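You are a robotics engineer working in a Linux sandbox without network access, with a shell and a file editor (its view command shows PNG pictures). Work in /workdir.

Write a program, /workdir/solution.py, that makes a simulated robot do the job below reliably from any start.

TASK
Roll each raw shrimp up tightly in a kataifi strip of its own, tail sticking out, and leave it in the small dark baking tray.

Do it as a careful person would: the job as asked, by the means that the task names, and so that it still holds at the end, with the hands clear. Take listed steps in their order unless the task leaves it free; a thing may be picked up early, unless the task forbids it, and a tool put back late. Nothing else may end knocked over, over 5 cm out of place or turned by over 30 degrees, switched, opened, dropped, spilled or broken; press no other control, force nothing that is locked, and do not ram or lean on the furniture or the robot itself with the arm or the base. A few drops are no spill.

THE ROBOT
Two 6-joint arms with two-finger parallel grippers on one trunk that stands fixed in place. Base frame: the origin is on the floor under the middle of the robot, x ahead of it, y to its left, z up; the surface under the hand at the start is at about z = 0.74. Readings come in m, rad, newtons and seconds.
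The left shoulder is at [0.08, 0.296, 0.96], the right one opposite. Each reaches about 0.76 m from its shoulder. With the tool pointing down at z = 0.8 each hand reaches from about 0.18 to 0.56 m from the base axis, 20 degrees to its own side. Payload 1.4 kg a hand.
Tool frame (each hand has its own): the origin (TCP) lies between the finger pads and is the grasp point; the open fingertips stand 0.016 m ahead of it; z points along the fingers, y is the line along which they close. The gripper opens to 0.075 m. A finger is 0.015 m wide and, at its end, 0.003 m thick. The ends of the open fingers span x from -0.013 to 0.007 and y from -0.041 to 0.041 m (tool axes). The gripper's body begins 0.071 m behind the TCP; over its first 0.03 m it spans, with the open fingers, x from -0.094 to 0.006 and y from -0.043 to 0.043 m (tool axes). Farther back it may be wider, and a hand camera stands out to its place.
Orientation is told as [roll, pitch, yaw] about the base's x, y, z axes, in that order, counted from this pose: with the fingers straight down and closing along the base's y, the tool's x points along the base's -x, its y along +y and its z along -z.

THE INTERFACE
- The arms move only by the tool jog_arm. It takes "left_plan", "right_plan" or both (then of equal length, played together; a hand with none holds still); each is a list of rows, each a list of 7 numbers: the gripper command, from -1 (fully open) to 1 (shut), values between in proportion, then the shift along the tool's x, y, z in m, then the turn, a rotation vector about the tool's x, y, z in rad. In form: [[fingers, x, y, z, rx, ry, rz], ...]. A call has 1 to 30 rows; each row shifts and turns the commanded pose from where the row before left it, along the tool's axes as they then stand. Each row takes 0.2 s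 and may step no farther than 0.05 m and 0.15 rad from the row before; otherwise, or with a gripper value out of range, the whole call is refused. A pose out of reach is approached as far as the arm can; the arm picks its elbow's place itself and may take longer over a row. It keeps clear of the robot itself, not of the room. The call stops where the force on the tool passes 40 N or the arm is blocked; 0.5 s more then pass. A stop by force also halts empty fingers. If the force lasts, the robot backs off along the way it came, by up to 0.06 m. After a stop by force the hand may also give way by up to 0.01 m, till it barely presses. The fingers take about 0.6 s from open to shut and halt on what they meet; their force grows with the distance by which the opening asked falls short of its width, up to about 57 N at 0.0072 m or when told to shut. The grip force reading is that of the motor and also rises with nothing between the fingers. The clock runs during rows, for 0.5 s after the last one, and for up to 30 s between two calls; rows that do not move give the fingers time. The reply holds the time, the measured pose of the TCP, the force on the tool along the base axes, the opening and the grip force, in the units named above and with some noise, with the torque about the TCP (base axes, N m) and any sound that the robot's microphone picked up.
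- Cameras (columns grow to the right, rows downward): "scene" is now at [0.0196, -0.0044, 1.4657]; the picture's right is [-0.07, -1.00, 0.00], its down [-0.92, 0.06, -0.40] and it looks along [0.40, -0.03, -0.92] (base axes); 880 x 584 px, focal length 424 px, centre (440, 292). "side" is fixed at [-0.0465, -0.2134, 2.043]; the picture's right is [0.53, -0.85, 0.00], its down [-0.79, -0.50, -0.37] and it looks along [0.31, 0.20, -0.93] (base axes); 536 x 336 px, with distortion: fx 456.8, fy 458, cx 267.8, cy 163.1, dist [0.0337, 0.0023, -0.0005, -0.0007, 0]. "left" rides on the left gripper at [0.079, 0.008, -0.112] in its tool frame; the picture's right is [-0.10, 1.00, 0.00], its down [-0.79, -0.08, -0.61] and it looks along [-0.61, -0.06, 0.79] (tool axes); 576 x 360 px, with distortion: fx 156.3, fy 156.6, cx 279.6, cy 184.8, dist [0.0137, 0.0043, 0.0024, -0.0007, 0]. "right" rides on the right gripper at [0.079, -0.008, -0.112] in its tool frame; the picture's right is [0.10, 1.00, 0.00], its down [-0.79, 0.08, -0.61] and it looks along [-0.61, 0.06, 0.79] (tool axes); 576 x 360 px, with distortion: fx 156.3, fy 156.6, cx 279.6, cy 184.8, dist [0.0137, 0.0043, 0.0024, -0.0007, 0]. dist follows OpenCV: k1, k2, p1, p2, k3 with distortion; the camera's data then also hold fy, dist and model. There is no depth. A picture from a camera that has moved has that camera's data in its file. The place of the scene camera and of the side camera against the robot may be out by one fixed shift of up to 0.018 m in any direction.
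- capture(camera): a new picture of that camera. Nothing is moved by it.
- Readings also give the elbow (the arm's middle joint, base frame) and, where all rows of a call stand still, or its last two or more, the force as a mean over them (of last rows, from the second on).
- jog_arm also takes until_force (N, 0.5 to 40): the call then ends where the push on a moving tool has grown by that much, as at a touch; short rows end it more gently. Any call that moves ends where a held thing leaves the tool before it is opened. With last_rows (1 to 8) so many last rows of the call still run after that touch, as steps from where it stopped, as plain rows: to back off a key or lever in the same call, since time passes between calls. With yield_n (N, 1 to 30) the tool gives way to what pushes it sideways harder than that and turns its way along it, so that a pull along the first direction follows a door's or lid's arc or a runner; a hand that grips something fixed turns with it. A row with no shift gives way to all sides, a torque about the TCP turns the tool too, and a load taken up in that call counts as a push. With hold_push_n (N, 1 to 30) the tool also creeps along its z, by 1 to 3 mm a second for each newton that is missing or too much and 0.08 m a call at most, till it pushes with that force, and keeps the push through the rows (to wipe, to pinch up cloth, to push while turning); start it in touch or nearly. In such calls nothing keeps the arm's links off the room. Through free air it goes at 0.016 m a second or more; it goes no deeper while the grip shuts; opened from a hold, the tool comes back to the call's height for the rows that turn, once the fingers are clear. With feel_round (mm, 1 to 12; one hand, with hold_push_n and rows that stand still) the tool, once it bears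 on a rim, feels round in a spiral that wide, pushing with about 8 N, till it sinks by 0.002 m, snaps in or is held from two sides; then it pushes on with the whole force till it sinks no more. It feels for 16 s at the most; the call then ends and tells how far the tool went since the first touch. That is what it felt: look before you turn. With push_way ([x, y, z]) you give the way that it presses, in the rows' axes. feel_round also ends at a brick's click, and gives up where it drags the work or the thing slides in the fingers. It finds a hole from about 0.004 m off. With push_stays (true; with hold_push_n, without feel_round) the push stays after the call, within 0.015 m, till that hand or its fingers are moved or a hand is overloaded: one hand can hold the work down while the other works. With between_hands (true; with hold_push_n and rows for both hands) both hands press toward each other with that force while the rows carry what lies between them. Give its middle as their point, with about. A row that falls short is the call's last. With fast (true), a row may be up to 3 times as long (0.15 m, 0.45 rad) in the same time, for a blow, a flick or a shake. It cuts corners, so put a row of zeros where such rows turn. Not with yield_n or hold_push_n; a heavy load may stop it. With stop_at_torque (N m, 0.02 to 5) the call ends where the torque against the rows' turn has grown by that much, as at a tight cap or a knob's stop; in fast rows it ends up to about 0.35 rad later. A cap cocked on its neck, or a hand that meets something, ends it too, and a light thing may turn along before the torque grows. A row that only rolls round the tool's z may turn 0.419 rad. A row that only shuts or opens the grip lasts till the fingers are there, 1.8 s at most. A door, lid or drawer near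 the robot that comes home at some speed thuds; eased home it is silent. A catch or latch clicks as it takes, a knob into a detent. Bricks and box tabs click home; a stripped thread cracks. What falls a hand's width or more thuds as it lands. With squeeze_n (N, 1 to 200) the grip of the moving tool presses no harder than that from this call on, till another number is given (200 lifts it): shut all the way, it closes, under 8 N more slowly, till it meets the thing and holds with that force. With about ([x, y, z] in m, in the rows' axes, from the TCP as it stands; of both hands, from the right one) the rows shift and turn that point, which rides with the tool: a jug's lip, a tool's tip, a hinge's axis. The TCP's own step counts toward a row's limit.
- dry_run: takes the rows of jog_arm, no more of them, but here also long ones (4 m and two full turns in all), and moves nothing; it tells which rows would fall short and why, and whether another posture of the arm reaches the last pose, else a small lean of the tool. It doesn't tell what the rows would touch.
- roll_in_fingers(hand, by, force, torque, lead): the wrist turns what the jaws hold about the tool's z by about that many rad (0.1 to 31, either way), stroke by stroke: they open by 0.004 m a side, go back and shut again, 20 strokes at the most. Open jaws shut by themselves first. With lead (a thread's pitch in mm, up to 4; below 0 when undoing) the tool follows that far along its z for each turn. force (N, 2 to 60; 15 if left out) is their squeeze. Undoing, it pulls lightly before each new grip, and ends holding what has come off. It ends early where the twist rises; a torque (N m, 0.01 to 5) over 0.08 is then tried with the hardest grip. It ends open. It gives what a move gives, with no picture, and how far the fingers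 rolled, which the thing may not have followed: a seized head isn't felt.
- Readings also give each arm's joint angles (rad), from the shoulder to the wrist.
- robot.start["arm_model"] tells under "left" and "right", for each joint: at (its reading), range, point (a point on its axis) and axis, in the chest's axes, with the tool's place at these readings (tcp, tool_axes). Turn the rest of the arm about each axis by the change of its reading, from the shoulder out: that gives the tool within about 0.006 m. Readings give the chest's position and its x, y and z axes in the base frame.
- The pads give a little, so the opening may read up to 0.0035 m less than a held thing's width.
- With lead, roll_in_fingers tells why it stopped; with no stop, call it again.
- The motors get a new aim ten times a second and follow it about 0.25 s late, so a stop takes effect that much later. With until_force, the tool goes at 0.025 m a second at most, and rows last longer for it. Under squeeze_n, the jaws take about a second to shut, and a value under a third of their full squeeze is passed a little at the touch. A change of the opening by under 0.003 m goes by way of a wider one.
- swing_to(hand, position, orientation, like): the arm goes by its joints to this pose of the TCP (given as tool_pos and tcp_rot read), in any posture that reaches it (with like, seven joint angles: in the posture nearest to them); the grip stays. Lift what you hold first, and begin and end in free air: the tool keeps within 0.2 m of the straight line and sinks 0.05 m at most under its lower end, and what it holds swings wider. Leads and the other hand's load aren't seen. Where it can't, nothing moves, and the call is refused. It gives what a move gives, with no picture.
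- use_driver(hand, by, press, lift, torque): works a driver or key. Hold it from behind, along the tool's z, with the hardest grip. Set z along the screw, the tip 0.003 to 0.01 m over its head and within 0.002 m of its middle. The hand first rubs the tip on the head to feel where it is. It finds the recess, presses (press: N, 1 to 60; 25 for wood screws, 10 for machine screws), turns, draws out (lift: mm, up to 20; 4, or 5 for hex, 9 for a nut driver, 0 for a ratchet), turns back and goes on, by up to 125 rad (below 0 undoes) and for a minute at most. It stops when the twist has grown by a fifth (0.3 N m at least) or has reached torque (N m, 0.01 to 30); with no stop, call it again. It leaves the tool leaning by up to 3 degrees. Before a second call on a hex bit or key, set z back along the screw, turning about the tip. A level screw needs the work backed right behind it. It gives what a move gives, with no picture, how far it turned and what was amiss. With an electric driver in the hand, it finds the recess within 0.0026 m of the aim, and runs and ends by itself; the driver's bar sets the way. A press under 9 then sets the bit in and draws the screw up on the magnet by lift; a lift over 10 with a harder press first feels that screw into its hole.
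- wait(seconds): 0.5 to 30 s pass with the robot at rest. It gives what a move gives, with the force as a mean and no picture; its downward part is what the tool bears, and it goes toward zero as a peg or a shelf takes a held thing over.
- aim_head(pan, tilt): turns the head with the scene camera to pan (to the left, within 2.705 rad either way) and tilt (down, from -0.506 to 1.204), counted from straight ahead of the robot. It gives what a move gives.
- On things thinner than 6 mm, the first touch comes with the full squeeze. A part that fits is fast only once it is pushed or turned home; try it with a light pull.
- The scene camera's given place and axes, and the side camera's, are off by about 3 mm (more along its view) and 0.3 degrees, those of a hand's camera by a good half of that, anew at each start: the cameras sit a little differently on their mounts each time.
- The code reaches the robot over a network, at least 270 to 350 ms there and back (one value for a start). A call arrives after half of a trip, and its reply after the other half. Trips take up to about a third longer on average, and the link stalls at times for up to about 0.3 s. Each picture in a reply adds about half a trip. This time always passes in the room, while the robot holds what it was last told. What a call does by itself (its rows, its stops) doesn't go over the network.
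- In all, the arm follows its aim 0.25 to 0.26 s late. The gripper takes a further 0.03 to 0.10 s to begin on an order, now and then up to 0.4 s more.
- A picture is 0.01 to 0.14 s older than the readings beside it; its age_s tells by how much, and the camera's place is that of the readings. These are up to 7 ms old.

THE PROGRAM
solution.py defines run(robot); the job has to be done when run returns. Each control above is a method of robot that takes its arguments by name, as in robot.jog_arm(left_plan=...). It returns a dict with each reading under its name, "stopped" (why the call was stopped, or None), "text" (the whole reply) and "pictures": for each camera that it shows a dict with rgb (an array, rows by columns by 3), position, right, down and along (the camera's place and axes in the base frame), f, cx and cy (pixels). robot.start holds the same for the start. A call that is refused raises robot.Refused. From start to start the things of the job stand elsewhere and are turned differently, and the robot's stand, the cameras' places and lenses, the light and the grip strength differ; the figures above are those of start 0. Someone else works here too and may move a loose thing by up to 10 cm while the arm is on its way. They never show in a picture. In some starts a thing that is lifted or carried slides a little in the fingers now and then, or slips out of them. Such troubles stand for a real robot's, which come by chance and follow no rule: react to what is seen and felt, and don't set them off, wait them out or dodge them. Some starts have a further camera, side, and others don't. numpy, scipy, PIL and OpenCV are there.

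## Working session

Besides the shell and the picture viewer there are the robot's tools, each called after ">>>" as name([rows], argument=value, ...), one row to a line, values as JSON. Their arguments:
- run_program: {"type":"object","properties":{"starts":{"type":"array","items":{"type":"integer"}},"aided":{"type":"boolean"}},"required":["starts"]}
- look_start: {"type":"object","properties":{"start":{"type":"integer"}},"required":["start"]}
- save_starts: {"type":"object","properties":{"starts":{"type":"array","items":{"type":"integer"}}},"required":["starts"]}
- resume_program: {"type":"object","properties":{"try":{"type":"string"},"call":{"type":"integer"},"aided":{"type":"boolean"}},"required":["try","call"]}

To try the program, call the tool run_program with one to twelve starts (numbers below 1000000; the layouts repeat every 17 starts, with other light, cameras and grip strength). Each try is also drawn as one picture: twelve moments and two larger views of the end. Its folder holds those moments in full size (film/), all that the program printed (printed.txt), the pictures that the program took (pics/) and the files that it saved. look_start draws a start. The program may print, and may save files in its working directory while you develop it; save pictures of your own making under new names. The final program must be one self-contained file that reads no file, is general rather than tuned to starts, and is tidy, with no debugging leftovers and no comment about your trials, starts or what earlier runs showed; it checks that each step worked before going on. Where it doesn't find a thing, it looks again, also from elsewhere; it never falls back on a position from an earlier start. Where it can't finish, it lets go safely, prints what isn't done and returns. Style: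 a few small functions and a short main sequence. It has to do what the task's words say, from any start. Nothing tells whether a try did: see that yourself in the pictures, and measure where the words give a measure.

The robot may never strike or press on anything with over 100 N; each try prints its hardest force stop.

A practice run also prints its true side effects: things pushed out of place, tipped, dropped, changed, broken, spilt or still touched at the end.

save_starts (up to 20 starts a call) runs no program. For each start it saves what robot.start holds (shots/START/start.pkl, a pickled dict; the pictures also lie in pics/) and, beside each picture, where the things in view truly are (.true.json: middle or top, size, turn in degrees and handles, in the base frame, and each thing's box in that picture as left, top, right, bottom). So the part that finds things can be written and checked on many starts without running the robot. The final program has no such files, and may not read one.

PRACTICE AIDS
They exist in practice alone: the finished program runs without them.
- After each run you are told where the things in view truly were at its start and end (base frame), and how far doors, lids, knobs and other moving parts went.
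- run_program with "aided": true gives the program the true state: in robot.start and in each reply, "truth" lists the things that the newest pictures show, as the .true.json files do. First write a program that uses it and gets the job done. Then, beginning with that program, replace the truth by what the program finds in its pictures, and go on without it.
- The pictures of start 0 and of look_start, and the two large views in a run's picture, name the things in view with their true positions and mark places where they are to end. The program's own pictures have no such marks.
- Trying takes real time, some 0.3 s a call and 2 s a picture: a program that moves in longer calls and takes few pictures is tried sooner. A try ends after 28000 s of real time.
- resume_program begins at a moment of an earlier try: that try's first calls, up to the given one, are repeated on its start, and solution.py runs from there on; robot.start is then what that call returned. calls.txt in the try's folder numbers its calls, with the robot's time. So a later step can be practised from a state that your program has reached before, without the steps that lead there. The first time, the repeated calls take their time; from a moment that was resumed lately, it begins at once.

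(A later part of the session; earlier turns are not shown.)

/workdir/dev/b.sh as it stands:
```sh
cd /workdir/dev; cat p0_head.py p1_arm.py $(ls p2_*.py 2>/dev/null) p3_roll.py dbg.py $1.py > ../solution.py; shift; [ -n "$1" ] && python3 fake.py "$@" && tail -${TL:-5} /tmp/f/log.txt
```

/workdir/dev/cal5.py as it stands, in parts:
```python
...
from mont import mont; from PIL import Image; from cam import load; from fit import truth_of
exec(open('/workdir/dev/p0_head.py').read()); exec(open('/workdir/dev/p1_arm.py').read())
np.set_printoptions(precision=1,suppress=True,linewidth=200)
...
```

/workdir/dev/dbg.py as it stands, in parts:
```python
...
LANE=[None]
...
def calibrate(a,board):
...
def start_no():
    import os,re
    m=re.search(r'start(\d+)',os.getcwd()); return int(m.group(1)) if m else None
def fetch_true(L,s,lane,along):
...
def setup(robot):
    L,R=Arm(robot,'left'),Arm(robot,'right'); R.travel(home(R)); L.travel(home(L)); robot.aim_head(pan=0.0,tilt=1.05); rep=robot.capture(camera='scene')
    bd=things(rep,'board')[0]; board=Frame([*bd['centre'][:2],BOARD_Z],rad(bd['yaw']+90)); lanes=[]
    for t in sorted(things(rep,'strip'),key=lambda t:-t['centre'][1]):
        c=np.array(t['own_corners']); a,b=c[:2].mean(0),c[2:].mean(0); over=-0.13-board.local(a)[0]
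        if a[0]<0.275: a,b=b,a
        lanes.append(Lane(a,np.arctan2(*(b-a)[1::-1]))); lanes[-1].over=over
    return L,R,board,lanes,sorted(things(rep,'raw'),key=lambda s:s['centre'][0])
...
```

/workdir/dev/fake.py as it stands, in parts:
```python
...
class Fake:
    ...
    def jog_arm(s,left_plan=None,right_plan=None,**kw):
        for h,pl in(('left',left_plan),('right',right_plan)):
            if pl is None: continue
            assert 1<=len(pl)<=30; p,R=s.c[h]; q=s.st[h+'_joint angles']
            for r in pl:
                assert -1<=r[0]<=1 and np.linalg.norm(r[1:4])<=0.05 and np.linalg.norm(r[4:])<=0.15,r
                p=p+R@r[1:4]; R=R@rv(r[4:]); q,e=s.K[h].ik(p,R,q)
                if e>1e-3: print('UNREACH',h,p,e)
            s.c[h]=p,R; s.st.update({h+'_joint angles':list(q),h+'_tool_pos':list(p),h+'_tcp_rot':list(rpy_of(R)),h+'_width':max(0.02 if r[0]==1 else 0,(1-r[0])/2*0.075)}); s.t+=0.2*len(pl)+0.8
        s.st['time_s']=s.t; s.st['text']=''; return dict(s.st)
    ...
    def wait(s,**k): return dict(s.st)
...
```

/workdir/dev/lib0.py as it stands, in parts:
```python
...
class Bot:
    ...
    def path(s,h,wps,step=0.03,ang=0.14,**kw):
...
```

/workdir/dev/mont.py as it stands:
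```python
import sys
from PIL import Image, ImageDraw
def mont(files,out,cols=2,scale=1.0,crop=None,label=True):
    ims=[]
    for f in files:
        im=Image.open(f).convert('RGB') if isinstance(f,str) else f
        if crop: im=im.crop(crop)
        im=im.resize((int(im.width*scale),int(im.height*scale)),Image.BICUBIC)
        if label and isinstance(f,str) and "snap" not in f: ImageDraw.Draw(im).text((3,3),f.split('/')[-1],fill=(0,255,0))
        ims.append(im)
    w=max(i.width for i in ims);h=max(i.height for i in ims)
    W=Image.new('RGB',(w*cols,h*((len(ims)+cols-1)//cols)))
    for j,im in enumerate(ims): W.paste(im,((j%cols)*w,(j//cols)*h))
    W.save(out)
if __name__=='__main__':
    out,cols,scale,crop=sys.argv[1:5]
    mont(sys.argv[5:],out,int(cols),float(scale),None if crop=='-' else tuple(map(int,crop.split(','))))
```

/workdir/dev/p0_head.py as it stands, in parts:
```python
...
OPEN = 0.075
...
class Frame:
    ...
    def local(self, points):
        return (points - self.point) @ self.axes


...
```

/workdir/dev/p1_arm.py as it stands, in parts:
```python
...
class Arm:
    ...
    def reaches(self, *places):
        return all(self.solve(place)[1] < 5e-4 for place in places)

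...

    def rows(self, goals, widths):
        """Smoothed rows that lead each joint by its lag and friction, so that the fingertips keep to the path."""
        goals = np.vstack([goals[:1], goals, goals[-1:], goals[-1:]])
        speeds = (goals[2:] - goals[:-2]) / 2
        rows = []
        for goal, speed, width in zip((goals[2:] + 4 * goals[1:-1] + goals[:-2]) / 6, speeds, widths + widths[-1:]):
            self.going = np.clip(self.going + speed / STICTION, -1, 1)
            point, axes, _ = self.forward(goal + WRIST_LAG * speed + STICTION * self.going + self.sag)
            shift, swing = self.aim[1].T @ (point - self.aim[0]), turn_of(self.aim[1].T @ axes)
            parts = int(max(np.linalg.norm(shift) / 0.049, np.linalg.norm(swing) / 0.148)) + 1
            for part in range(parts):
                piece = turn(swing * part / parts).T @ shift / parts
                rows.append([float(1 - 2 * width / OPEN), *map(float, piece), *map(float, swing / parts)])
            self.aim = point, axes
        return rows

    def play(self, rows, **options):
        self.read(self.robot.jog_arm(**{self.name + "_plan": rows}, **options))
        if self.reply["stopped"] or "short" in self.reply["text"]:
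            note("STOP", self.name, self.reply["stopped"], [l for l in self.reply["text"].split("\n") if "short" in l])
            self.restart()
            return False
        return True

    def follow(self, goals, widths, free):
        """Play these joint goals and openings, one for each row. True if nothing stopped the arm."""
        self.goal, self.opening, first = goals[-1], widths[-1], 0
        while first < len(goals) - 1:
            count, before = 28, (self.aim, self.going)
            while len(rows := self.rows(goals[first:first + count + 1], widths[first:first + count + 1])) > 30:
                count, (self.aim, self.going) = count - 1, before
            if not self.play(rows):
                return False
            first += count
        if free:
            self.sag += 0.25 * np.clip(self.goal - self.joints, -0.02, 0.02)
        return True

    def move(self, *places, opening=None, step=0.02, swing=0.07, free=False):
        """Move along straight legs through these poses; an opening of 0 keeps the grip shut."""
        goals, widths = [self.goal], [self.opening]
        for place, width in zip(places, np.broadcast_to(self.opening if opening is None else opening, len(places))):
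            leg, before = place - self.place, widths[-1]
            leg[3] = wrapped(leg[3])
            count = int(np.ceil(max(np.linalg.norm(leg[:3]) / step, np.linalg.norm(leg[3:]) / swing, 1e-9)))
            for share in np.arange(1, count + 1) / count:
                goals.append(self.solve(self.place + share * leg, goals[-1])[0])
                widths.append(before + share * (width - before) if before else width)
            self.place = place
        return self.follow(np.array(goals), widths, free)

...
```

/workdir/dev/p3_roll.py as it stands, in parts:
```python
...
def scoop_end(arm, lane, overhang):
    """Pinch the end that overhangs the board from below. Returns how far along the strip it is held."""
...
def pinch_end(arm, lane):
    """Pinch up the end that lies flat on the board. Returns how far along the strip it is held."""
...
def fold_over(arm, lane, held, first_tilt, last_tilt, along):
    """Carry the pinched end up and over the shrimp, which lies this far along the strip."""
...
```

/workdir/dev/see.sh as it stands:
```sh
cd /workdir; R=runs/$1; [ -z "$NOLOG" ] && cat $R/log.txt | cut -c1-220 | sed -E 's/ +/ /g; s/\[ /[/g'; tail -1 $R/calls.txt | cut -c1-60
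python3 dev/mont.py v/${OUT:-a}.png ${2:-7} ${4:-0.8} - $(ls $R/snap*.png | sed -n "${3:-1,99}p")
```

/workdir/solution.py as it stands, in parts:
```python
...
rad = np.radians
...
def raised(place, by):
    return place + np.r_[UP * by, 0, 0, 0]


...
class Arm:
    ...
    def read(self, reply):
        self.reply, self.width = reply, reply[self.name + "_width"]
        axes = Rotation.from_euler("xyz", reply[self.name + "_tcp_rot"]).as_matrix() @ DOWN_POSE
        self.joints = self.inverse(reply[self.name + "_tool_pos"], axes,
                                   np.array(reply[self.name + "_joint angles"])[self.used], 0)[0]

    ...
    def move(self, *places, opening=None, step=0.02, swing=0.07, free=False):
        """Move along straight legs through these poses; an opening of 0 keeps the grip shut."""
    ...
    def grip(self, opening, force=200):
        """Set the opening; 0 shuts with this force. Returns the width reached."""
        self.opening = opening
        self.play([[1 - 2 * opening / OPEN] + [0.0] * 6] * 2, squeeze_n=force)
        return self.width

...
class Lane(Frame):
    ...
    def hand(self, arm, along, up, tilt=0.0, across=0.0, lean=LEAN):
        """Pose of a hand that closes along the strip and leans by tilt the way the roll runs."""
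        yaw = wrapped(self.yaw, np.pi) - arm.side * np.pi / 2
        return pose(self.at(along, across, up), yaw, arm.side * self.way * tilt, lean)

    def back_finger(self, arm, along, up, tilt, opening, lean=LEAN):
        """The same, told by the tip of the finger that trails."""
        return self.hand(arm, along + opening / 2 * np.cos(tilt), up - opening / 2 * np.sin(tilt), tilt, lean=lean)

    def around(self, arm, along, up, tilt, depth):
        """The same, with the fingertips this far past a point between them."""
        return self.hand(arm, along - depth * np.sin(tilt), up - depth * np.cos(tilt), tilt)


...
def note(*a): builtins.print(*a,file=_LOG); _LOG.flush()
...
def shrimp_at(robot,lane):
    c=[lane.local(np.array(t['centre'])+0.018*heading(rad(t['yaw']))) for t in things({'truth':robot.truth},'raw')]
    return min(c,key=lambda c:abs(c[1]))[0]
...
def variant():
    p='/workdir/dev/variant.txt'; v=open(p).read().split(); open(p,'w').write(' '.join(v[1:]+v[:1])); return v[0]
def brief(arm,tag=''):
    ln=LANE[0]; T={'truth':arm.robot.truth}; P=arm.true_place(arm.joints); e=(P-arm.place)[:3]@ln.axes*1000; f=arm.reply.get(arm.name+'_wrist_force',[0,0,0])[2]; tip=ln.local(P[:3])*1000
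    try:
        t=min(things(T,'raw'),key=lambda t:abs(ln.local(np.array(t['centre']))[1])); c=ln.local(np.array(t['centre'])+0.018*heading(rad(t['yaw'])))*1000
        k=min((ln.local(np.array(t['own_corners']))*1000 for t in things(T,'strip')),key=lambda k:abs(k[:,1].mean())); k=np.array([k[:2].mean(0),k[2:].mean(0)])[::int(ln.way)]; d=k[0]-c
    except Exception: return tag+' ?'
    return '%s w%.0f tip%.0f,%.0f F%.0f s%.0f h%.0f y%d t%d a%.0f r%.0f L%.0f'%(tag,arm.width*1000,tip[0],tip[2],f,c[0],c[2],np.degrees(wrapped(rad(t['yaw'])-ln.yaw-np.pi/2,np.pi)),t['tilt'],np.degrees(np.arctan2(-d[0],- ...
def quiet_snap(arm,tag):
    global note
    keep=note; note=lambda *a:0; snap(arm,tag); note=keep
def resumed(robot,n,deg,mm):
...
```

View /workdir/v/a.png

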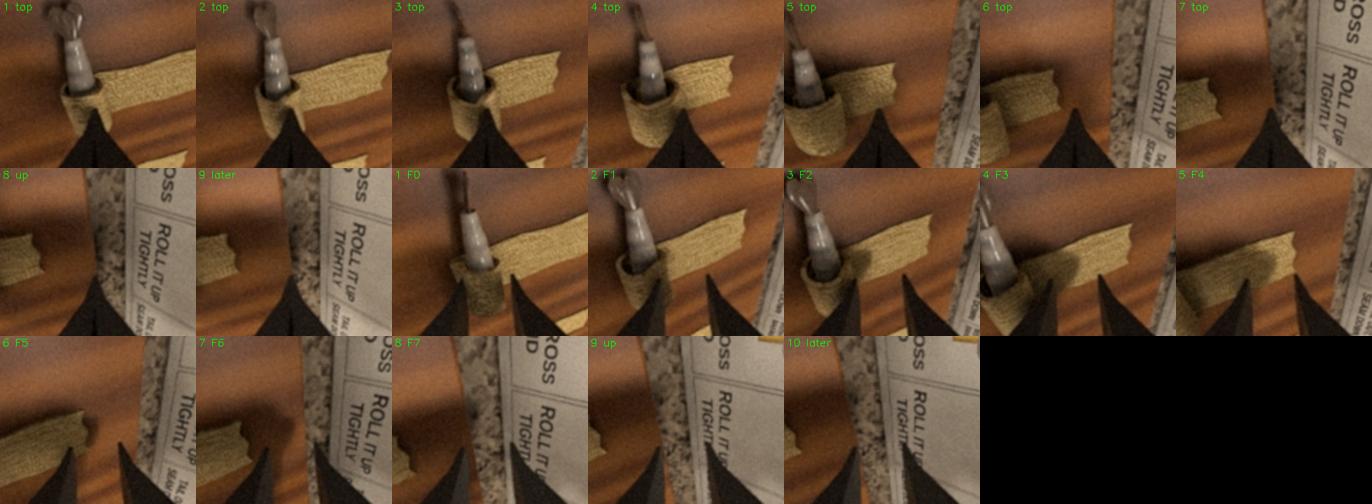

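```bash
cd /workdir; cat > dev/e14.py <<'E'
def cycle(a,lane,s,n,drag,t0=rad(-28),t1=rad(25),last=rad(15),press=0.0015,back=0.014):
    w=a.grip(0,4); r=w/2+0.0005; x=brief(a,'%d grip'%n)
    a.move(*[lane.around(a,s+u*(r*(t1-t0)-drag),r+0.003*min(1,3*np.sin(np.pi*u))*(drag>0),t0+u*(t1-t0),0) for u in np.linspace(0,1,12)[1:]],step=0.05,swing=0.12); s+=r*(t1-t0)-drag
    y=brief(a,'turn'); W=2*r+0.02; b0=t1-np.pi/2; path=[]; widths=[]; tr=rad(-25)
    for u in np.linspace(0,1,13)[1:]:
        b=b0+u*(last-b0); t=t1+u*(tr-t1); width=np.interp(u,[0,0.08,0.4,0.8],[w,w+0.006,w+0.008,W]); q=r-press*np.clip((b-b0)/0.6,0,1)
        o=0.003*np.clip((b-t)/0.3,0,1)
        path.append(lane.back_finger(a,s+r*(b-b0)+q*np.sin(b)+o*np.cos(t),r+q*np.cos(b)-o*np.sin(t),t,width)); widths.append(width)
    s+=r*(last-b0); a.move(*path,opening=widths,step=0.05,swing=0.14); z=brief(a,'top(%.0f)'%(s*1000)); quiet_snap(a,'top%d'%n)
    r+=0.0005
    a.move(lane.back_finger(a,s+0.004,2*r+0.010,tr,W),lane.back_finger(a,s-r-back+0.004,2*r+0.008,tr,W),lane.back_finger(a,s-r-back,0.014,tr,W),lane.back_finger(a,s-r-back,0.005,tr,W),step=0.05)
    note(x,'|',y,'|',z,'|',brief(a,'catch')); s-=back/2
    a.move(lane.around(a,s,r+0.001,t0,0),opening=2*r+0.012,step=0.003)
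    return s
def main(robot):
    V=variant(); note('variant',V)
    a,lane=resumed(robot,12,[-0.5,-0.2,0.1,-2.1,-0.1,0.7],[-2.9,3.9,-0.8]); s=shrimp_at(robot,lane); w=0.025; t0=rad(-28); gap=0.016
    side=np.r_[lane.axes@[np.cos(t0),0,-np.sin(t0)],0,0,0]*(gap/2-0.004); h=0.013
    p0=lane.around(a,s,h,t0,-0.001); a.move(lane.around(a,s,h,t0,-0.028)+side,opening=w+gap,free=True,swing=0.1); a.move(p0+side,step=0.007); a.move(p0,opening=w+0.008,step=0.001)
    for n in range(8):
        s=cycle(a,lane,s,n,0.0 if n==0 or V=='F' and n<3 else 0.02)
    a.grip(0,4); note(brief(a,'end')); quiet_snap(a,'end')
E
echo "G F" > dev/variant.txt; sh dev/b.sh e14; python3 -c "import ast;ast.parse(open('solution.py').read())"
```

```text
(no output)
```

>>> resume_program(try="015_start12", call=42, aided=true)

```text
start 12: the program ran to its end; ended at 217 s after 58 calls; force stops 2, the hardest at 54 N; side effects: none; picture: runs/020_start12/film.png
truly, at the start (base frame, m): small dark baking tray top [0.44, -0.185, 0.744], turned -90.0 degrees; buttered kataifi strip middle [0.413, 0.173, 0.763], its own corners [[0.298, 0.193, 0.761], [0.297, 0.153, 0.761], [0.528, 0.155, 0.763], [0.529, 0.191, 0.763]], 100% lying open; buttered kataifi strip middle [0.412, 0.043, 0.763], its own corners [[0.296, 0.063, 0.761], [0.298, 0.026, 0.761], [0.525, 0.023, 0.763], [0.528, 0.062, 0.763]], 100% lying open; straightened raw shrimp middle [0.524, 0.391, 0.75], turned -124.0 degrees; straightened raw shrimp middle [0.39, 0.378, 0.755], turned -96.0 degrees; blue shrimp dish middle [0.356, 0.381, 0.746], turned -92.0 degrees; pastry board middle [0.443, 0.108, 0.751], turned -91.0 degrees; small dark baking tray middle [0.44, -0.185, 0.747], turned -90.0 degrees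; recipe leaflet middle [0.704, 0.091, 0.873], turned -90.0 degrees
truly, at the end (base frame, m): small dark baking tray top [0.44, -0.185, 0.744], turned -90.0 degrees; buttered kataifi strip middle [0.333, 0.171, 0.758], its own corners [[0.23, 0.187, 0.75], [0.244, 0.153, 0.749], [0.445, 0.156, 0.763], [0.445, 0.192, 0.763]], 100% lying open; buttered kataifi strip middle [0.389, 0.043, 0.763], its own corners [[0.277, 0.054, 0.75], [0.281, 0.017, 0.751], [0.503, 0.032, 0.763], [0.503, 0.071, 0.763]], 100% lying open; straightened raw shrimp middle [0.524, 0.391, 0.75], turned -124.0 degrees; straightened raw shrimp middle [0.269, 0.191, 0.75], turned -97.0 degrees; pastry board middle [0.423, 0.109, 0.751], turned -88.0 degrees; blue shrimp dish middle [0.356, 0.381, 0.746], turned -92.0 degrees; small dark baking tray middle [0.44, -0.185, 0.747], turned -90.0 degrees
```

```bash
cd /workdir; sh dev/see.sh 020_start12 5 1,28 0.9
```

```text
variant G
resumed [0.2975 0.173 0.761 ] [0.2 0.4 0. -0.4 0.1 0.5] w12 tip69,60 F0 s65 h13 y4 t1 a270 r24 L166
0 grip w25 tip64,14 F-0 s64 h13 y2 t1 a288 r18 L166 | turn w25 tip76,14 F1 s79 h17 y2 t44 a338 r15 L151 | top(95) w47 tip97,26 F8 s84 h12 y4 t23 a315 r13 L147 | catch w46 tip87,16 F10 s76 h13 y0 t27 a256 r18 L156
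1 grip w26 tip88,16 F1 s86 h13 y0 t30 a256 r16 L147 | turn w26 tip81,13 F1 s84 h15 y6 t14 a311 r15 L149 | top(99) w46 tip133,40 F3 s108 h15 y8 t96 a50 r13 L124 | catch w47 tip92,15 F2 s88 h14 y9 t23 a320 r14 L144
STOP left stopped in row 6 (left hand): the force on the tool passed its limit at 52 N (the readings are from after the stop); the commanded pose is now the measured one []
2 grip w27 tip92,15 F0 s91 h14 y8 t21 a324 r13 L141 | turn w25 tip89,14 F4 s93 h17 y0 t59 a359 r13 L139 | top(105) w48 tip122,37 F15 s103 h15 y4 t85 a35 r12 L129 | catch w48 tip98,32 F7 s86 h12 y6 t1 a316 r14 L147
STOP left stopped in row 8 (left hand): the force on the tool passed its limit at 54 N (the readings are from after the stop); the commanded pose is now the measured one []
3 grip w0 tip91,31 F-1 s95 h15 y8 t32 a351 r13 L139 | turn w0 tip131,-4 F23 s125 h18 y0 t122 a90 r9 L108 | top(79) w21 tip118,24 F5 s94 h15 y0 t46 a359 r11 L136 | catch w21 tip100,28 F10 s81 h13 y2 t13 a304 r11 L148
4 grip w0 tip95,21 F9 s84 h14 y2 t26 a321 r10 L144 | turn w0 tip99,-2 F27 s95 h15 y-2 t74 a21 r10 L132 | top(53) w21 tip92,25 F5 s68 h13 y-3 t12 a296 r12 L149 | catch w20 tip75,30 F10 s58 h13 y-2 t18 a281 r11 L157
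5 grip w0 tip71,22 F7 s60 h12 y-2 t7 a292 r11 L154 | turn w1 tip70,-1 F28 s64 h16 y0 t37 a320 r13 L148 | top(27) w20 tip64,25 F7 s42 h12 y0 t10 a274 r13 L159 | catch w20 tip48,30 F12 s32 h12 y0 t41 a248 r12 L169
6 grip w0 tip45,24 F9 s35 h12 y0 t29 a262 r11 L165 | turn w0 tip51,-3 F30 s45 h13 y2 t20 a314 r11 L153 | top(2) w19 tip37,24 F6 s14 h12 y2 t17 a281 r11 L163 | catch w20 tip21,29 F11 s4 h12 y0 t51 a245 r11 L173
7 grip w0 tip18,22 F6 s6 h13 y0 t39 a267 r10 L171 | turn w0 tip16,-2 F27 s10 h13 y0 t6 a318 r10 L159 | top(-24) w21 tip-19,6 F0 s-37 h-11 y-8 t159 a86 r24 L185 | catch w21 tip-37,10 F1 s-37 h-11 y-8 t159 a86 r24 L185
end w0 tip-37,3 F0 s-31 h-12 y-6 t174 a89 r30 L178
100 217.0 s capture
```

```bash
cd /workdir; cat > dev/e14.py <<'E'
def stroke_path(r,tilt,gamma,b0,b1):
    g=2*r*np.sin(gamma); loc=[]
    for x,lo,hi in ((g/2+0.003,b0,tilt),(g/2,tilt,tilt+gamma),(-g/2,tilt-gamma,tilt),(-g/2-0.003,tilt,b1)):
        for b in np.linspace(lo,hi,20): loc.append([x*np.cos(tilt)-r*np.sin(b),-x*np.sin(tilt)-r*np.cos(b)])
    loc=np.array(loc); run=np.r_[0,np.cumsum(np.linalg.norm(np.diff(loc,axis=0),axis=1))]
    return g,run,np.c_[run-loc[:,0],r-loc[:,1]]
def stroke(a,lane,s,r,tilt,gamma,b1=rad(12),length=1,pace=0.004):
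    g,run,p=stroke_path(r,tilt,gamma,rad(-118),b1); p[:,1]+=0.0025*run/0.09*2; k=np.searchsorted(run,length); p=p[:k]; run=run[:k]
    d=np.r_[0,np.cumsum(np.linalg.norm(np.diff(p,axis=0),axis=1))]; u=np.linspace(0,d[-1],int(d[-1]/pace)+2); p=np.c_[np.interp(u,d,p[:,0]),np.interp(u,d,p[:,1])]
    a.move(lane.hand(a,s+p[0,0]-0.008,0.04,tilt),opening=g,free=True); a.move(lane.hand(a,s+p[0,0]-0.006,p[0,1]+0.003,tilt),free=True,step=0.008)
    a.move(*[lane.hand(a,s+x,z,tilt) for x,z in p],step=0.05); x=brief(a,'top(%.0f; %.0f,%.0f)'%((s+run[-1])*1000,(s+p[-1,0])*1000,p[-1,1]*1000)); quiet_snap(a,'top')
    a.move(raised(a.place,0.012),step=0.003); y=brief(a,'up'); a.robot.wait(seconds=3); note(x,'|',y,'|',brief(a,'later')); quiet_snap(a,'later')
def main(robot):
    V=variant(); note('variant',V)
    a,lane=resumed(robot,12,[-0.5,-0.2,0.1,-2.1,-0.1,0.7],[-2.9,3.9,-0.8])
    for n in range(4):
        s=shrimp_at(robot,lane); r=0.0135+0.0022*max(0,s-0.075)/0.09
        if s>0.232: break
        stroke(a,lane,s,r,rad(-15),rad(40),length=0.24-s)
E
echo "H" > dev/variant.txt; sh dev/b.sh e14; python3 -c "import ast;ast.parse(open('solution.py').read())"
```

```text
(no output)
```

>>> resume_program(try="015_start12", call=62, aided=true)

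```text
start 12: the program ran to its end; ended at 214 s after 36 calls; force stops 0; side effects: none; picture: runs/021_start12/film.png
truly, at the start (base frame, m): small dark baking tray top [0.44, -0.185, 0.744], turned -90.0 degrees; buttered kataifi strip middle [0.413, 0.173, 0.763], its own corners [[0.298, 0.193, 0.761], [0.297, 0.153, 0.761], [0.528, 0.155, 0.763], [0.529, 0.191, 0.763]], 100% lying open; buttered kataifi strip middle [0.412, 0.043, 0.763], its own corners [[0.296, 0.063, 0.761], [0.298, 0.026, 0.761], [0.525, 0.023, 0.763], [0.528, 0.062, 0.763]], 100% lying open; straightened raw shrimp middle [0.524, 0.391, 0.75], turned -124.0 degrees; straightened raw shrimp middle [0.39, 0.378, 0.755], turned -96.0 degrees; blue shrimp dish middle [0.356, 0.381, 0.746], turned -92.0 degrees; pastry board middle [0.443, 0.108, 0.751], turned -91.0 degrees; small dark baking tray middle [0.44, -0.185, 0.747], turned -90.0 degrees; recipe leaflet middle [0.704, 0.091, 0.873], turned -90.0 degrees
truly, at the end (base frame, m): small dark baking tray top [0.44, -0.185, 0.744], turned -90.0 degrees; buttered kataifi strip middle [0.447, 0.17, 0.772], its own corners [[0.434, 0.182, 0.788], [0.427, 0.144, 0.796], [0.525, 0.154, 0.763], [0.525, 0.19, 0.763]], 58% lying open; buttered kataifi strip middle [0.412, 0.043, 0.763], its own corners [[0.296, 0.063, 0.761], [0.298, 0.026, 0.761], [0.525, 0.023, 0.763], [0.528, 0.062, 0.763]], 100% lying open; straightened raw shrimp middle [0.524, 0.391, 0.75], turned -124.0 degrees; straightened raw shrimp middle [0.431, 0.189, 0.776], turned -96.0 degrees; pastry board middle [0.443, 0.108, 0.751], turned -91.0 degrees; recipe leaflet middle [0.704, 0.091, 0.873], turned -90.0 degrees; blue shrimp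 dish middle [0.356, 0.381, 0.746], turned -92.0 degrees; small dark baking tray middle [0.44, -0.185, 0.747], turned -90.0 degrees
```

```bash
cd /workdir; sh dev/see.sh 021_start12 4 1,28 1
```

```text
variant H
resumed [0.2975 0.173 0.761 ] [0.2 0.2 -0.5 -0. 0.2 0.4] w39 tip69,60 F2 s75 h15 y2 t38 a352 r13 L152
top(131; 145,33) w18 tip147,34 F3 s135 h13 y4 t131 a245 r15 L92 | up w18 tip145,45 F-3 s122 h13 y0 t172 a175 r16 L106 | later w18 tip145,45 F-3 s122 h13 y0 t172 a175 r16 L106
top(181; 196,35) w18 tip197,36 F2 s184 h18 y4 t11 a64 r12 L43 | up w18 tip197,46 F-2 s129 h13 y3 t176 a202 r16 L98 | later w18 tip197,46 F-2 s129 h13 y3 t176 a202 r16 L98
top(190; 205,36) w18 tip205,36 F2 s192 h18 y2 t11 a95 r12 L35 | up w18 tip205,47 F-2 s130 h14 y-2 t161 a191 r16 L98 | later w18 tip205,47 F-2 s128 h14 y-3 t154 a183 r17 L100
top(188; 203,36) w18 tip204,37 F2 s189 h18 y0 t9 a83 r12 L39 | up w18 tip202,45 F-2 s138 h13 y-6 t174 a209 r15 L90 | later w18 tip202,45 F-2 s132 h14 y-6 t156 a185 r16 L96
98 213.4 s capture
```

View /workdir/v/a.png

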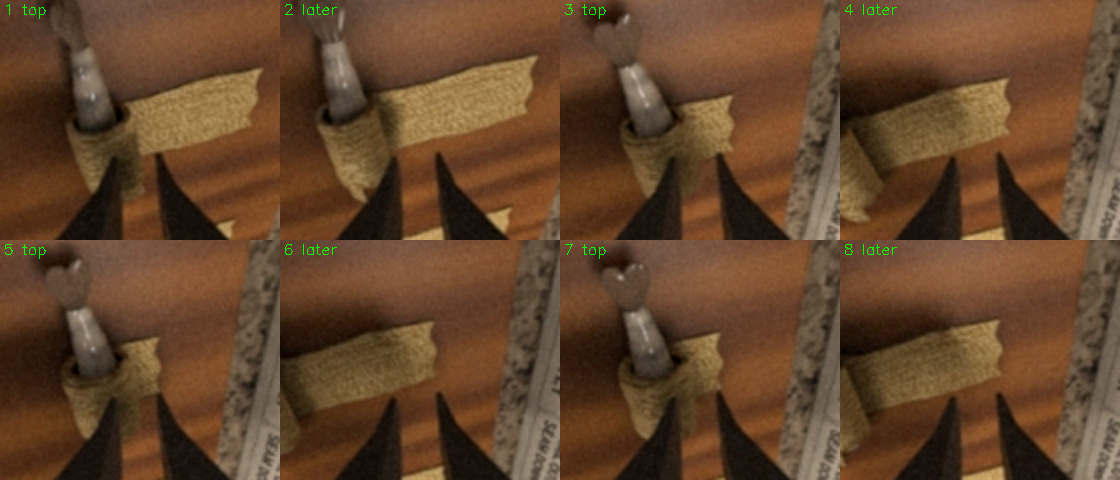

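```bash
cd /workdir; python3 - <<'E'
import re
p='dev/p1_arm.py'; s=open(p).read()
s=s.replace('''    def rows(self, goals, widths):
        """Smoothed rows that lead each joint by its lag and friction, so that the fingertips keep to the path."""
        goals = np.vstack([goals[:1], goals, goals[-1:], goals[-1:]])
        speeds = (goals[2:] - goals[:-2]) / 2
        rows = []
        for goal, speed, width in zip((goals[2:] + 4 * goals[1:-1] + goals[:-2]) / 6, speeds, widths + widths[-1:]):
''','''    def rows(self, goals, widths, fast):
        """Rows that lead each joint by its lag and friction, so that the fingertips keep to the path."""
        goals = np.vstack([goals[:1], goals, goals[-1:], goals[-1:]])
        speeds = (goals[1:-1] - goals[:-2]) * 0.5 if fast else (goals[2:] - goals[:-2]) / 2
        goals = goals[1:-1] if fast else (goals[2:] + 4 * goals[1:-1] + goals[:-2]) / 6
        rows = []
        for goal, speed, width in zip(goals, speeds, widths + widths[-1:]):
''')
s=s.replace("parts = int(max(np.linalg.norm(shift) / 0.049, np.linalg.norm(swing) / 0.148)) + 1","parts = int(max(np.linalg.norm(shift) / 0.049, np.linalg.norm(swing) / 0.148) / (3 if fast else 1)) + 1")
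s=s.replace("def follow(self, goals, widths, free):","def follow(self, goals, widths, free, fast=False):")
s=s.replace("widths[first:first + count + 1])) > 30","widths[first:first + count + 1], fast)) > 30")
s=s.replace("            if not self.play(rows):\n","            if not self.play(rows, fast=fast):\n")
s=s.replace("swing=0.07, free=False):","swing=0.07, free=False, fast=False):")
s=s.replace("return self.follow(np.array(goals), widths, free)","return self.follow(np.array(goals), widths, free, fast)")
open(p,'w').write(s)
E
cat > dev/e15.py <<'E'
def stroke_path(r,tilt,gamma,b0,b1):
    g=2*r*np.sin(gamma); loc=[]
    for x,lo,hi in ((g/2+0.003,b0,tilt),(g/2,tilt,tilt+gamma),(-g/2,tilt-gamma,tilt),(-g/2-0.003,tilt,b1)):
        for b in np.linspace(lo,hi,20): loc.append([x*np.cos(tilt)-r*np.sin(b),-x*np.sin(tilt)-r*np.cos(b)])
    loc=np.array(loc); run=np.r_[0,np.cumsum(np.linalg.norm(np.diff(loc,axis=0),axis=1))]
    return g,run,np.c_[run-loc[:,0],r-loc[:,1]+0.05*run]
def tuck(a,lane,s):
    w=0.025
    for k in range(4):
        s=shrimp_at(a.robot,lane); t0,t1=rad(-30),rad(35); h=w/2+0.0005
        while t0<0 and not a.reaches(lane.around(a,s,0.02,t0,0),lane.around(a,s,0.04,t0,0)): t0+=rad(3)
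        while t1>0 and not a.reaches(lane.around(a,s+0.005,0.02,t1,0),lane.around(a,s+0.005,0.04,t1,0)): t1-=rad(3)
        gap=0.016; side=np.r_[lane.axes@[np.cos(t0),0,-np.sin(t0)],0,0,0]*(gap/2-0.004)
        p0=lane.around(a,s,h,t0,-0.001); a.move(lane.around(a,s,h,t0,-0.028)+side,opening=w+gap,free=True,swing=0.1); a.move(p0+side,step=0.007); a.move(p0,opening=w+0.008,step=0.001)
        w=a.grip(0,4); ds=0.3*w/2*(t1-t0)
        a.move(*[lane.around(a,s+u*ds,h+0.003*min(1,3*np.sin(np.pi*u)),t0+u*(t1-t0),-0.001) for u in np.linspace(0,1,18)[1:]]); s+=ds
        w=max(0.025,a.width); y=brief(a,'%d..%d'%tuple(np.degrees([t0,t1]))); a.grip(w+0.007); a.move(lane.around(a,s,h,t1,-0.03),step=0.006,opening=w+0.014); x=brief(a,'open'); note(y,'|',x)
        ang=int(x.split(' a')[1].split()[0])
        if ang>340 or ang<100: return True
def remaining(a): return int(brief(a).split(' L')[1])/1000
def main(robot):
    n=start_no(); mode,loss,extra={12:('open',25,0),29:('shut',20,0),46:('flick',15,0),63:('open',18,'creep'),15:('open',18,0),32:('flick',10,0),11:('shut',14,0),28:('flick',20,'press')}.get(n,('open',25,0)); loss/=1000; note('variant',n,mode,loss,extra)
    L,R,board,lanes,shr=setup(robot); a=L; calibrate(a,board); lane=LANE[0]=lanes[0]
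    fetch_true(a,shr[0],lane,0.065); s=shrimp_at(robot,lane)
    for k in range(3):
        held,tilt=scoop_end(a,lane,lane.over) if lane.way>0 else pinch_end(a,lane)
        a.grip(0)
        if a.width>0.0008: break
        a.grip(0.02); a.move(raised(a.place,0.04))
    fold_over(a,lane,held,tilt,rad(20 if lane.way>0 else 35),s); note(brief(a,'folded'))
    if not tuck(a,lane,s): quiet_snap(a,'fail'); return
    s=shrimp_at(robot,lane); to=min(s,0.33-lane.point[0]) if lane.point[0]<0.30 else 0.035
    q=lane.hand(a,s,0.013); a.move(raised(q,0.03),opening=0.04,free=True); a.move(q,step=0.006); a.grip(0,4); q=lane.hand(a,to,0.0135); a.move(raised(a.place,0.003),raised(q,0.003),q,step=0.005); a.grip(0.036); a.move(raised(q,0.03),step=0.008); note(brief(a,'dragged'))
    tilt=rad(-15); caught=False; robot.jog_arm(left_plan=[[1-2*0.036/OPEN]+[0.]*6],squeeze_n=200)
    for k in range(7):
        s=shrimp_at(robot,lane); left=remaining(a); r=0.0135+0.0022*max(0,0.152-left)/0.09
        g,run,p=stroke_path(r,tilt,rad(40),rad(-108),rad(8)); final=left<run[-1]+0.004
        d=np.r_[0,np.cumsum(np.linalg.norm(np.diff(p,axis=0),axis=1))]; u=np.linspace(0,1,22); u=(u+0.35*np.clip((u-0.8)/0.2,0,1)**2)/1.35 if mode=='flick' else u
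        p=np.c_[np.interp(u*d[-1],d,p[:,0]),np.interp(u*d[-1],d,p[:,1])]; path=[lane.hand(a,s+x,z,tilt) for x,z in p]
        tipat=lane.local(a.place[:3])[0]
        if not caught or tipat>s+p[0,0]+0.006:
            a.move(raised(a.place,0.03-lane.local(a.place[:3])[2]+0.012),step=0.01); s=shrimp_at(robot,lane); path=[lane.hand(a,s+x,z,tilt) for x,z in p]
            a.move(lane.hand(a,s+p[0,0]-0.008,0.042,tilt),opening=g,free=True); a.move(lane.hand(a,s+p[0,0]-0.006,p[0,1]+0.002,tilt),free=True,step=0.008)
        elif s+p[0,0]-tipat>0.008 or mode=='shut': a.move(lane.hand(a,s+p[0,0]-0.001,p[0,1],tilt),opening=g,step=0.004)
        e=s+run[-1]; x,z=s+p[-1,0],p[-1,1]; r+=0.0012; top=''; w=g
        if mode=='shut' or extra and k==1:
            a.move(*path,opening=g,step=0.05); path=[]; top=brief(a,'top')
            if extra=='creep':
                for _ in range(3): robot.wait(seconds=30)
            if extra=='press': a.move(raised(a.place,-0.005),step=0.001); robot.wait(seconds=5); top+=brief(a,' pressed')
            if extra:
                a.move(raised(a.place,0.018),step=0.003); robot.wait(seconds=2); note(k,top,'|',brief(a,'free')); extra=0; caught=False; continue
            if not final:
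                ws=np.linspace(g,0.001,5)[1:]; a.move(*[lane.hand(a,x-(g-v)/2*np.cos(tilt),z+(g-v)/2*np.sin(tilt),tilt) for v in ws],opening=ws,step=0.05); w=0.001; x-=g/2*np.cos(tilt); z+=g/2*np.sin(tilt)
        if final: W=2*r+loss+0.008; land=e-loss-r+W/2; hop=[lane.hand(a,x+0.012,z+0.008,tilt),lane.hand(a,land,z+0.008,tilt),lane.hand(a,land,0.006+W/2*0.26,tilt)]; ws=[g]*(len(path)-2)+[W]*(3+min(2,len(path)))
        else: land=e-loss-r-0.003-w/2; hop=[lane.hand(a,x+(0.015 if mode=='flick' else 0.002),z+0.008,tilt),lane.hand(a,land,z+0.006,tilt),lane.hand(a,land,0.007+w/2*0.26,tilt)]; ws=[w]*(len(path)+3)
        a.move(*path,*hop,opening=ws,step=0.2,fast=True); c=brief(a,'catch'); robot.wait(seconds=1); note(k,'from %.0f to %.0f land %.0f'%(s*1000,e*1000,land*1000),top,'|',c,'|',brief(a,'then')); quiet_snap(a,'catch%d'%k); caught=True
        if final: break
    s=shrimp_at(robot,lane); a.move(lane.around(a,s+0.003,r,tilt,0.002),opening=2*r+0.014,step=0.003); a.grip(0,4); note(brief(a,'pinched')); quiet_snap(a,'pinched')
    q=lane.around(a,0.06,r,tilt,0.002); a.move(raised(a.place,0.03),raised(q,0.03),step=0.008); quiet_snap(a,'carried'); q=lane.around(a,0.05,r,rad(20),0.002); a.move(raised(q,0.02),q,step=0.004); note(brief(a,'down')); quiet_snap(a,'down')
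    a.grip(a.width+0.008); note(brief(a,'loose')); a.move(raised(q,0.04),step=0.004); robot.wait(seconds=3); note(brief(a,'free')); quiet_snap(a,'free')
E
sed -i 's/^    def wait(s,\*\*k).*/    def wait(s,**k): return dict(s.st)/; s/assert -1<=r\[0\]<=1 and np.linalg.norm(r\[1:4\])<=0.05 and/assert -1<=r[0]<=1 and np.linalg.norm(r[1:4])<=(0.15 if kw.get("fast") else 0.05) and/' dev/fake.py
sed -i 's/^    if not tuck(a,lane,s): quiet_snap(a,.fail.); return/    if not tuck(a,lane,s) and n: quiet_snap(a,"fail"); return/' dev/e15.py
cat >> dev/dbg.py <<'E'
_brief=brief
def brief(arm,tag=''):
    x=_brief(arm,tag); return x if '?' not in x else x+' a0 L150'
E
TL=12 sh dev/b.sh e15 12 | cut -c1-200
```

```text
12 time 243.79999999999978
dragged w36 tip31,45 F-0 s91 h-7 y-6 t0 a94 r91 L140
0 from 91 to 144 land 92  | catch w18 tip91,8 F-0 s91 h-7 y-6 t0 a94 r91 L140 | then w18 tip91,8 F-0 s91 h-7 y-6 t0 a94 r91 L140
1 from 91 to 144 land 92  | catch w18 tip91,8 F-0 s91 h-7 y-6 t0 a94 r91 L140 | then w18 tip91,8 F-0 s91 h-7 y-6 t0 a94 r91 L140
2 from 91 to 144 land 92  | catch w18 tip91,8 F-0 s91 h-7 y-6 t0 a94 r91 L140 | then w18 tip91,8 F-0 s91 h-7 y-6 t0 a94 r91 L140
3 from 91 to 144 land 92  | catch w18 tip91,8 F-0 s91 h-7 y-6 t0 a94 r91 L140 | then w18 tip91,8 F-0 s91 h-7 y-6 t0 a94 r91 L140
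4 from 91 to 144 land 92  | catch w18 tip91,8 F-0 s91 h-7 y-6 t0 a94 r91 L140 | then w18 tip91,8 F-0 s91 h-7 y-6 t0 a94 r91 L140
5 from 91 to 144 land 92  | catch w18 tip91,8 F-0 s91 h-7 y-6 t0 a94 r91 L140 | then w18 tip91,8 F-0 s91 h-7 y-6 t0 a94 r91 L140
6 from 91 to 144 land 92  | catch w18 tip91,8 F-0 s91 h-7 y-6 t0 a94 r91 L140 | then w18 tip91,8 F-0 s91 h-7 y-6 t0 a94 r91 L140
pinched w20 tip93,14 F-0 s91 h-7 y-6 t0 a94 r91 L140
down w20 tip48,12 F-0 s91 h-7 y-6 t0 a94 r91 L140
loose w28 tip48,12 F-0 s91 h-7 y-6 t0 a94 r91 L140
free w28 tip48,56 F-0 s91 h-7 y-6 t0 a94 r91 L140
```

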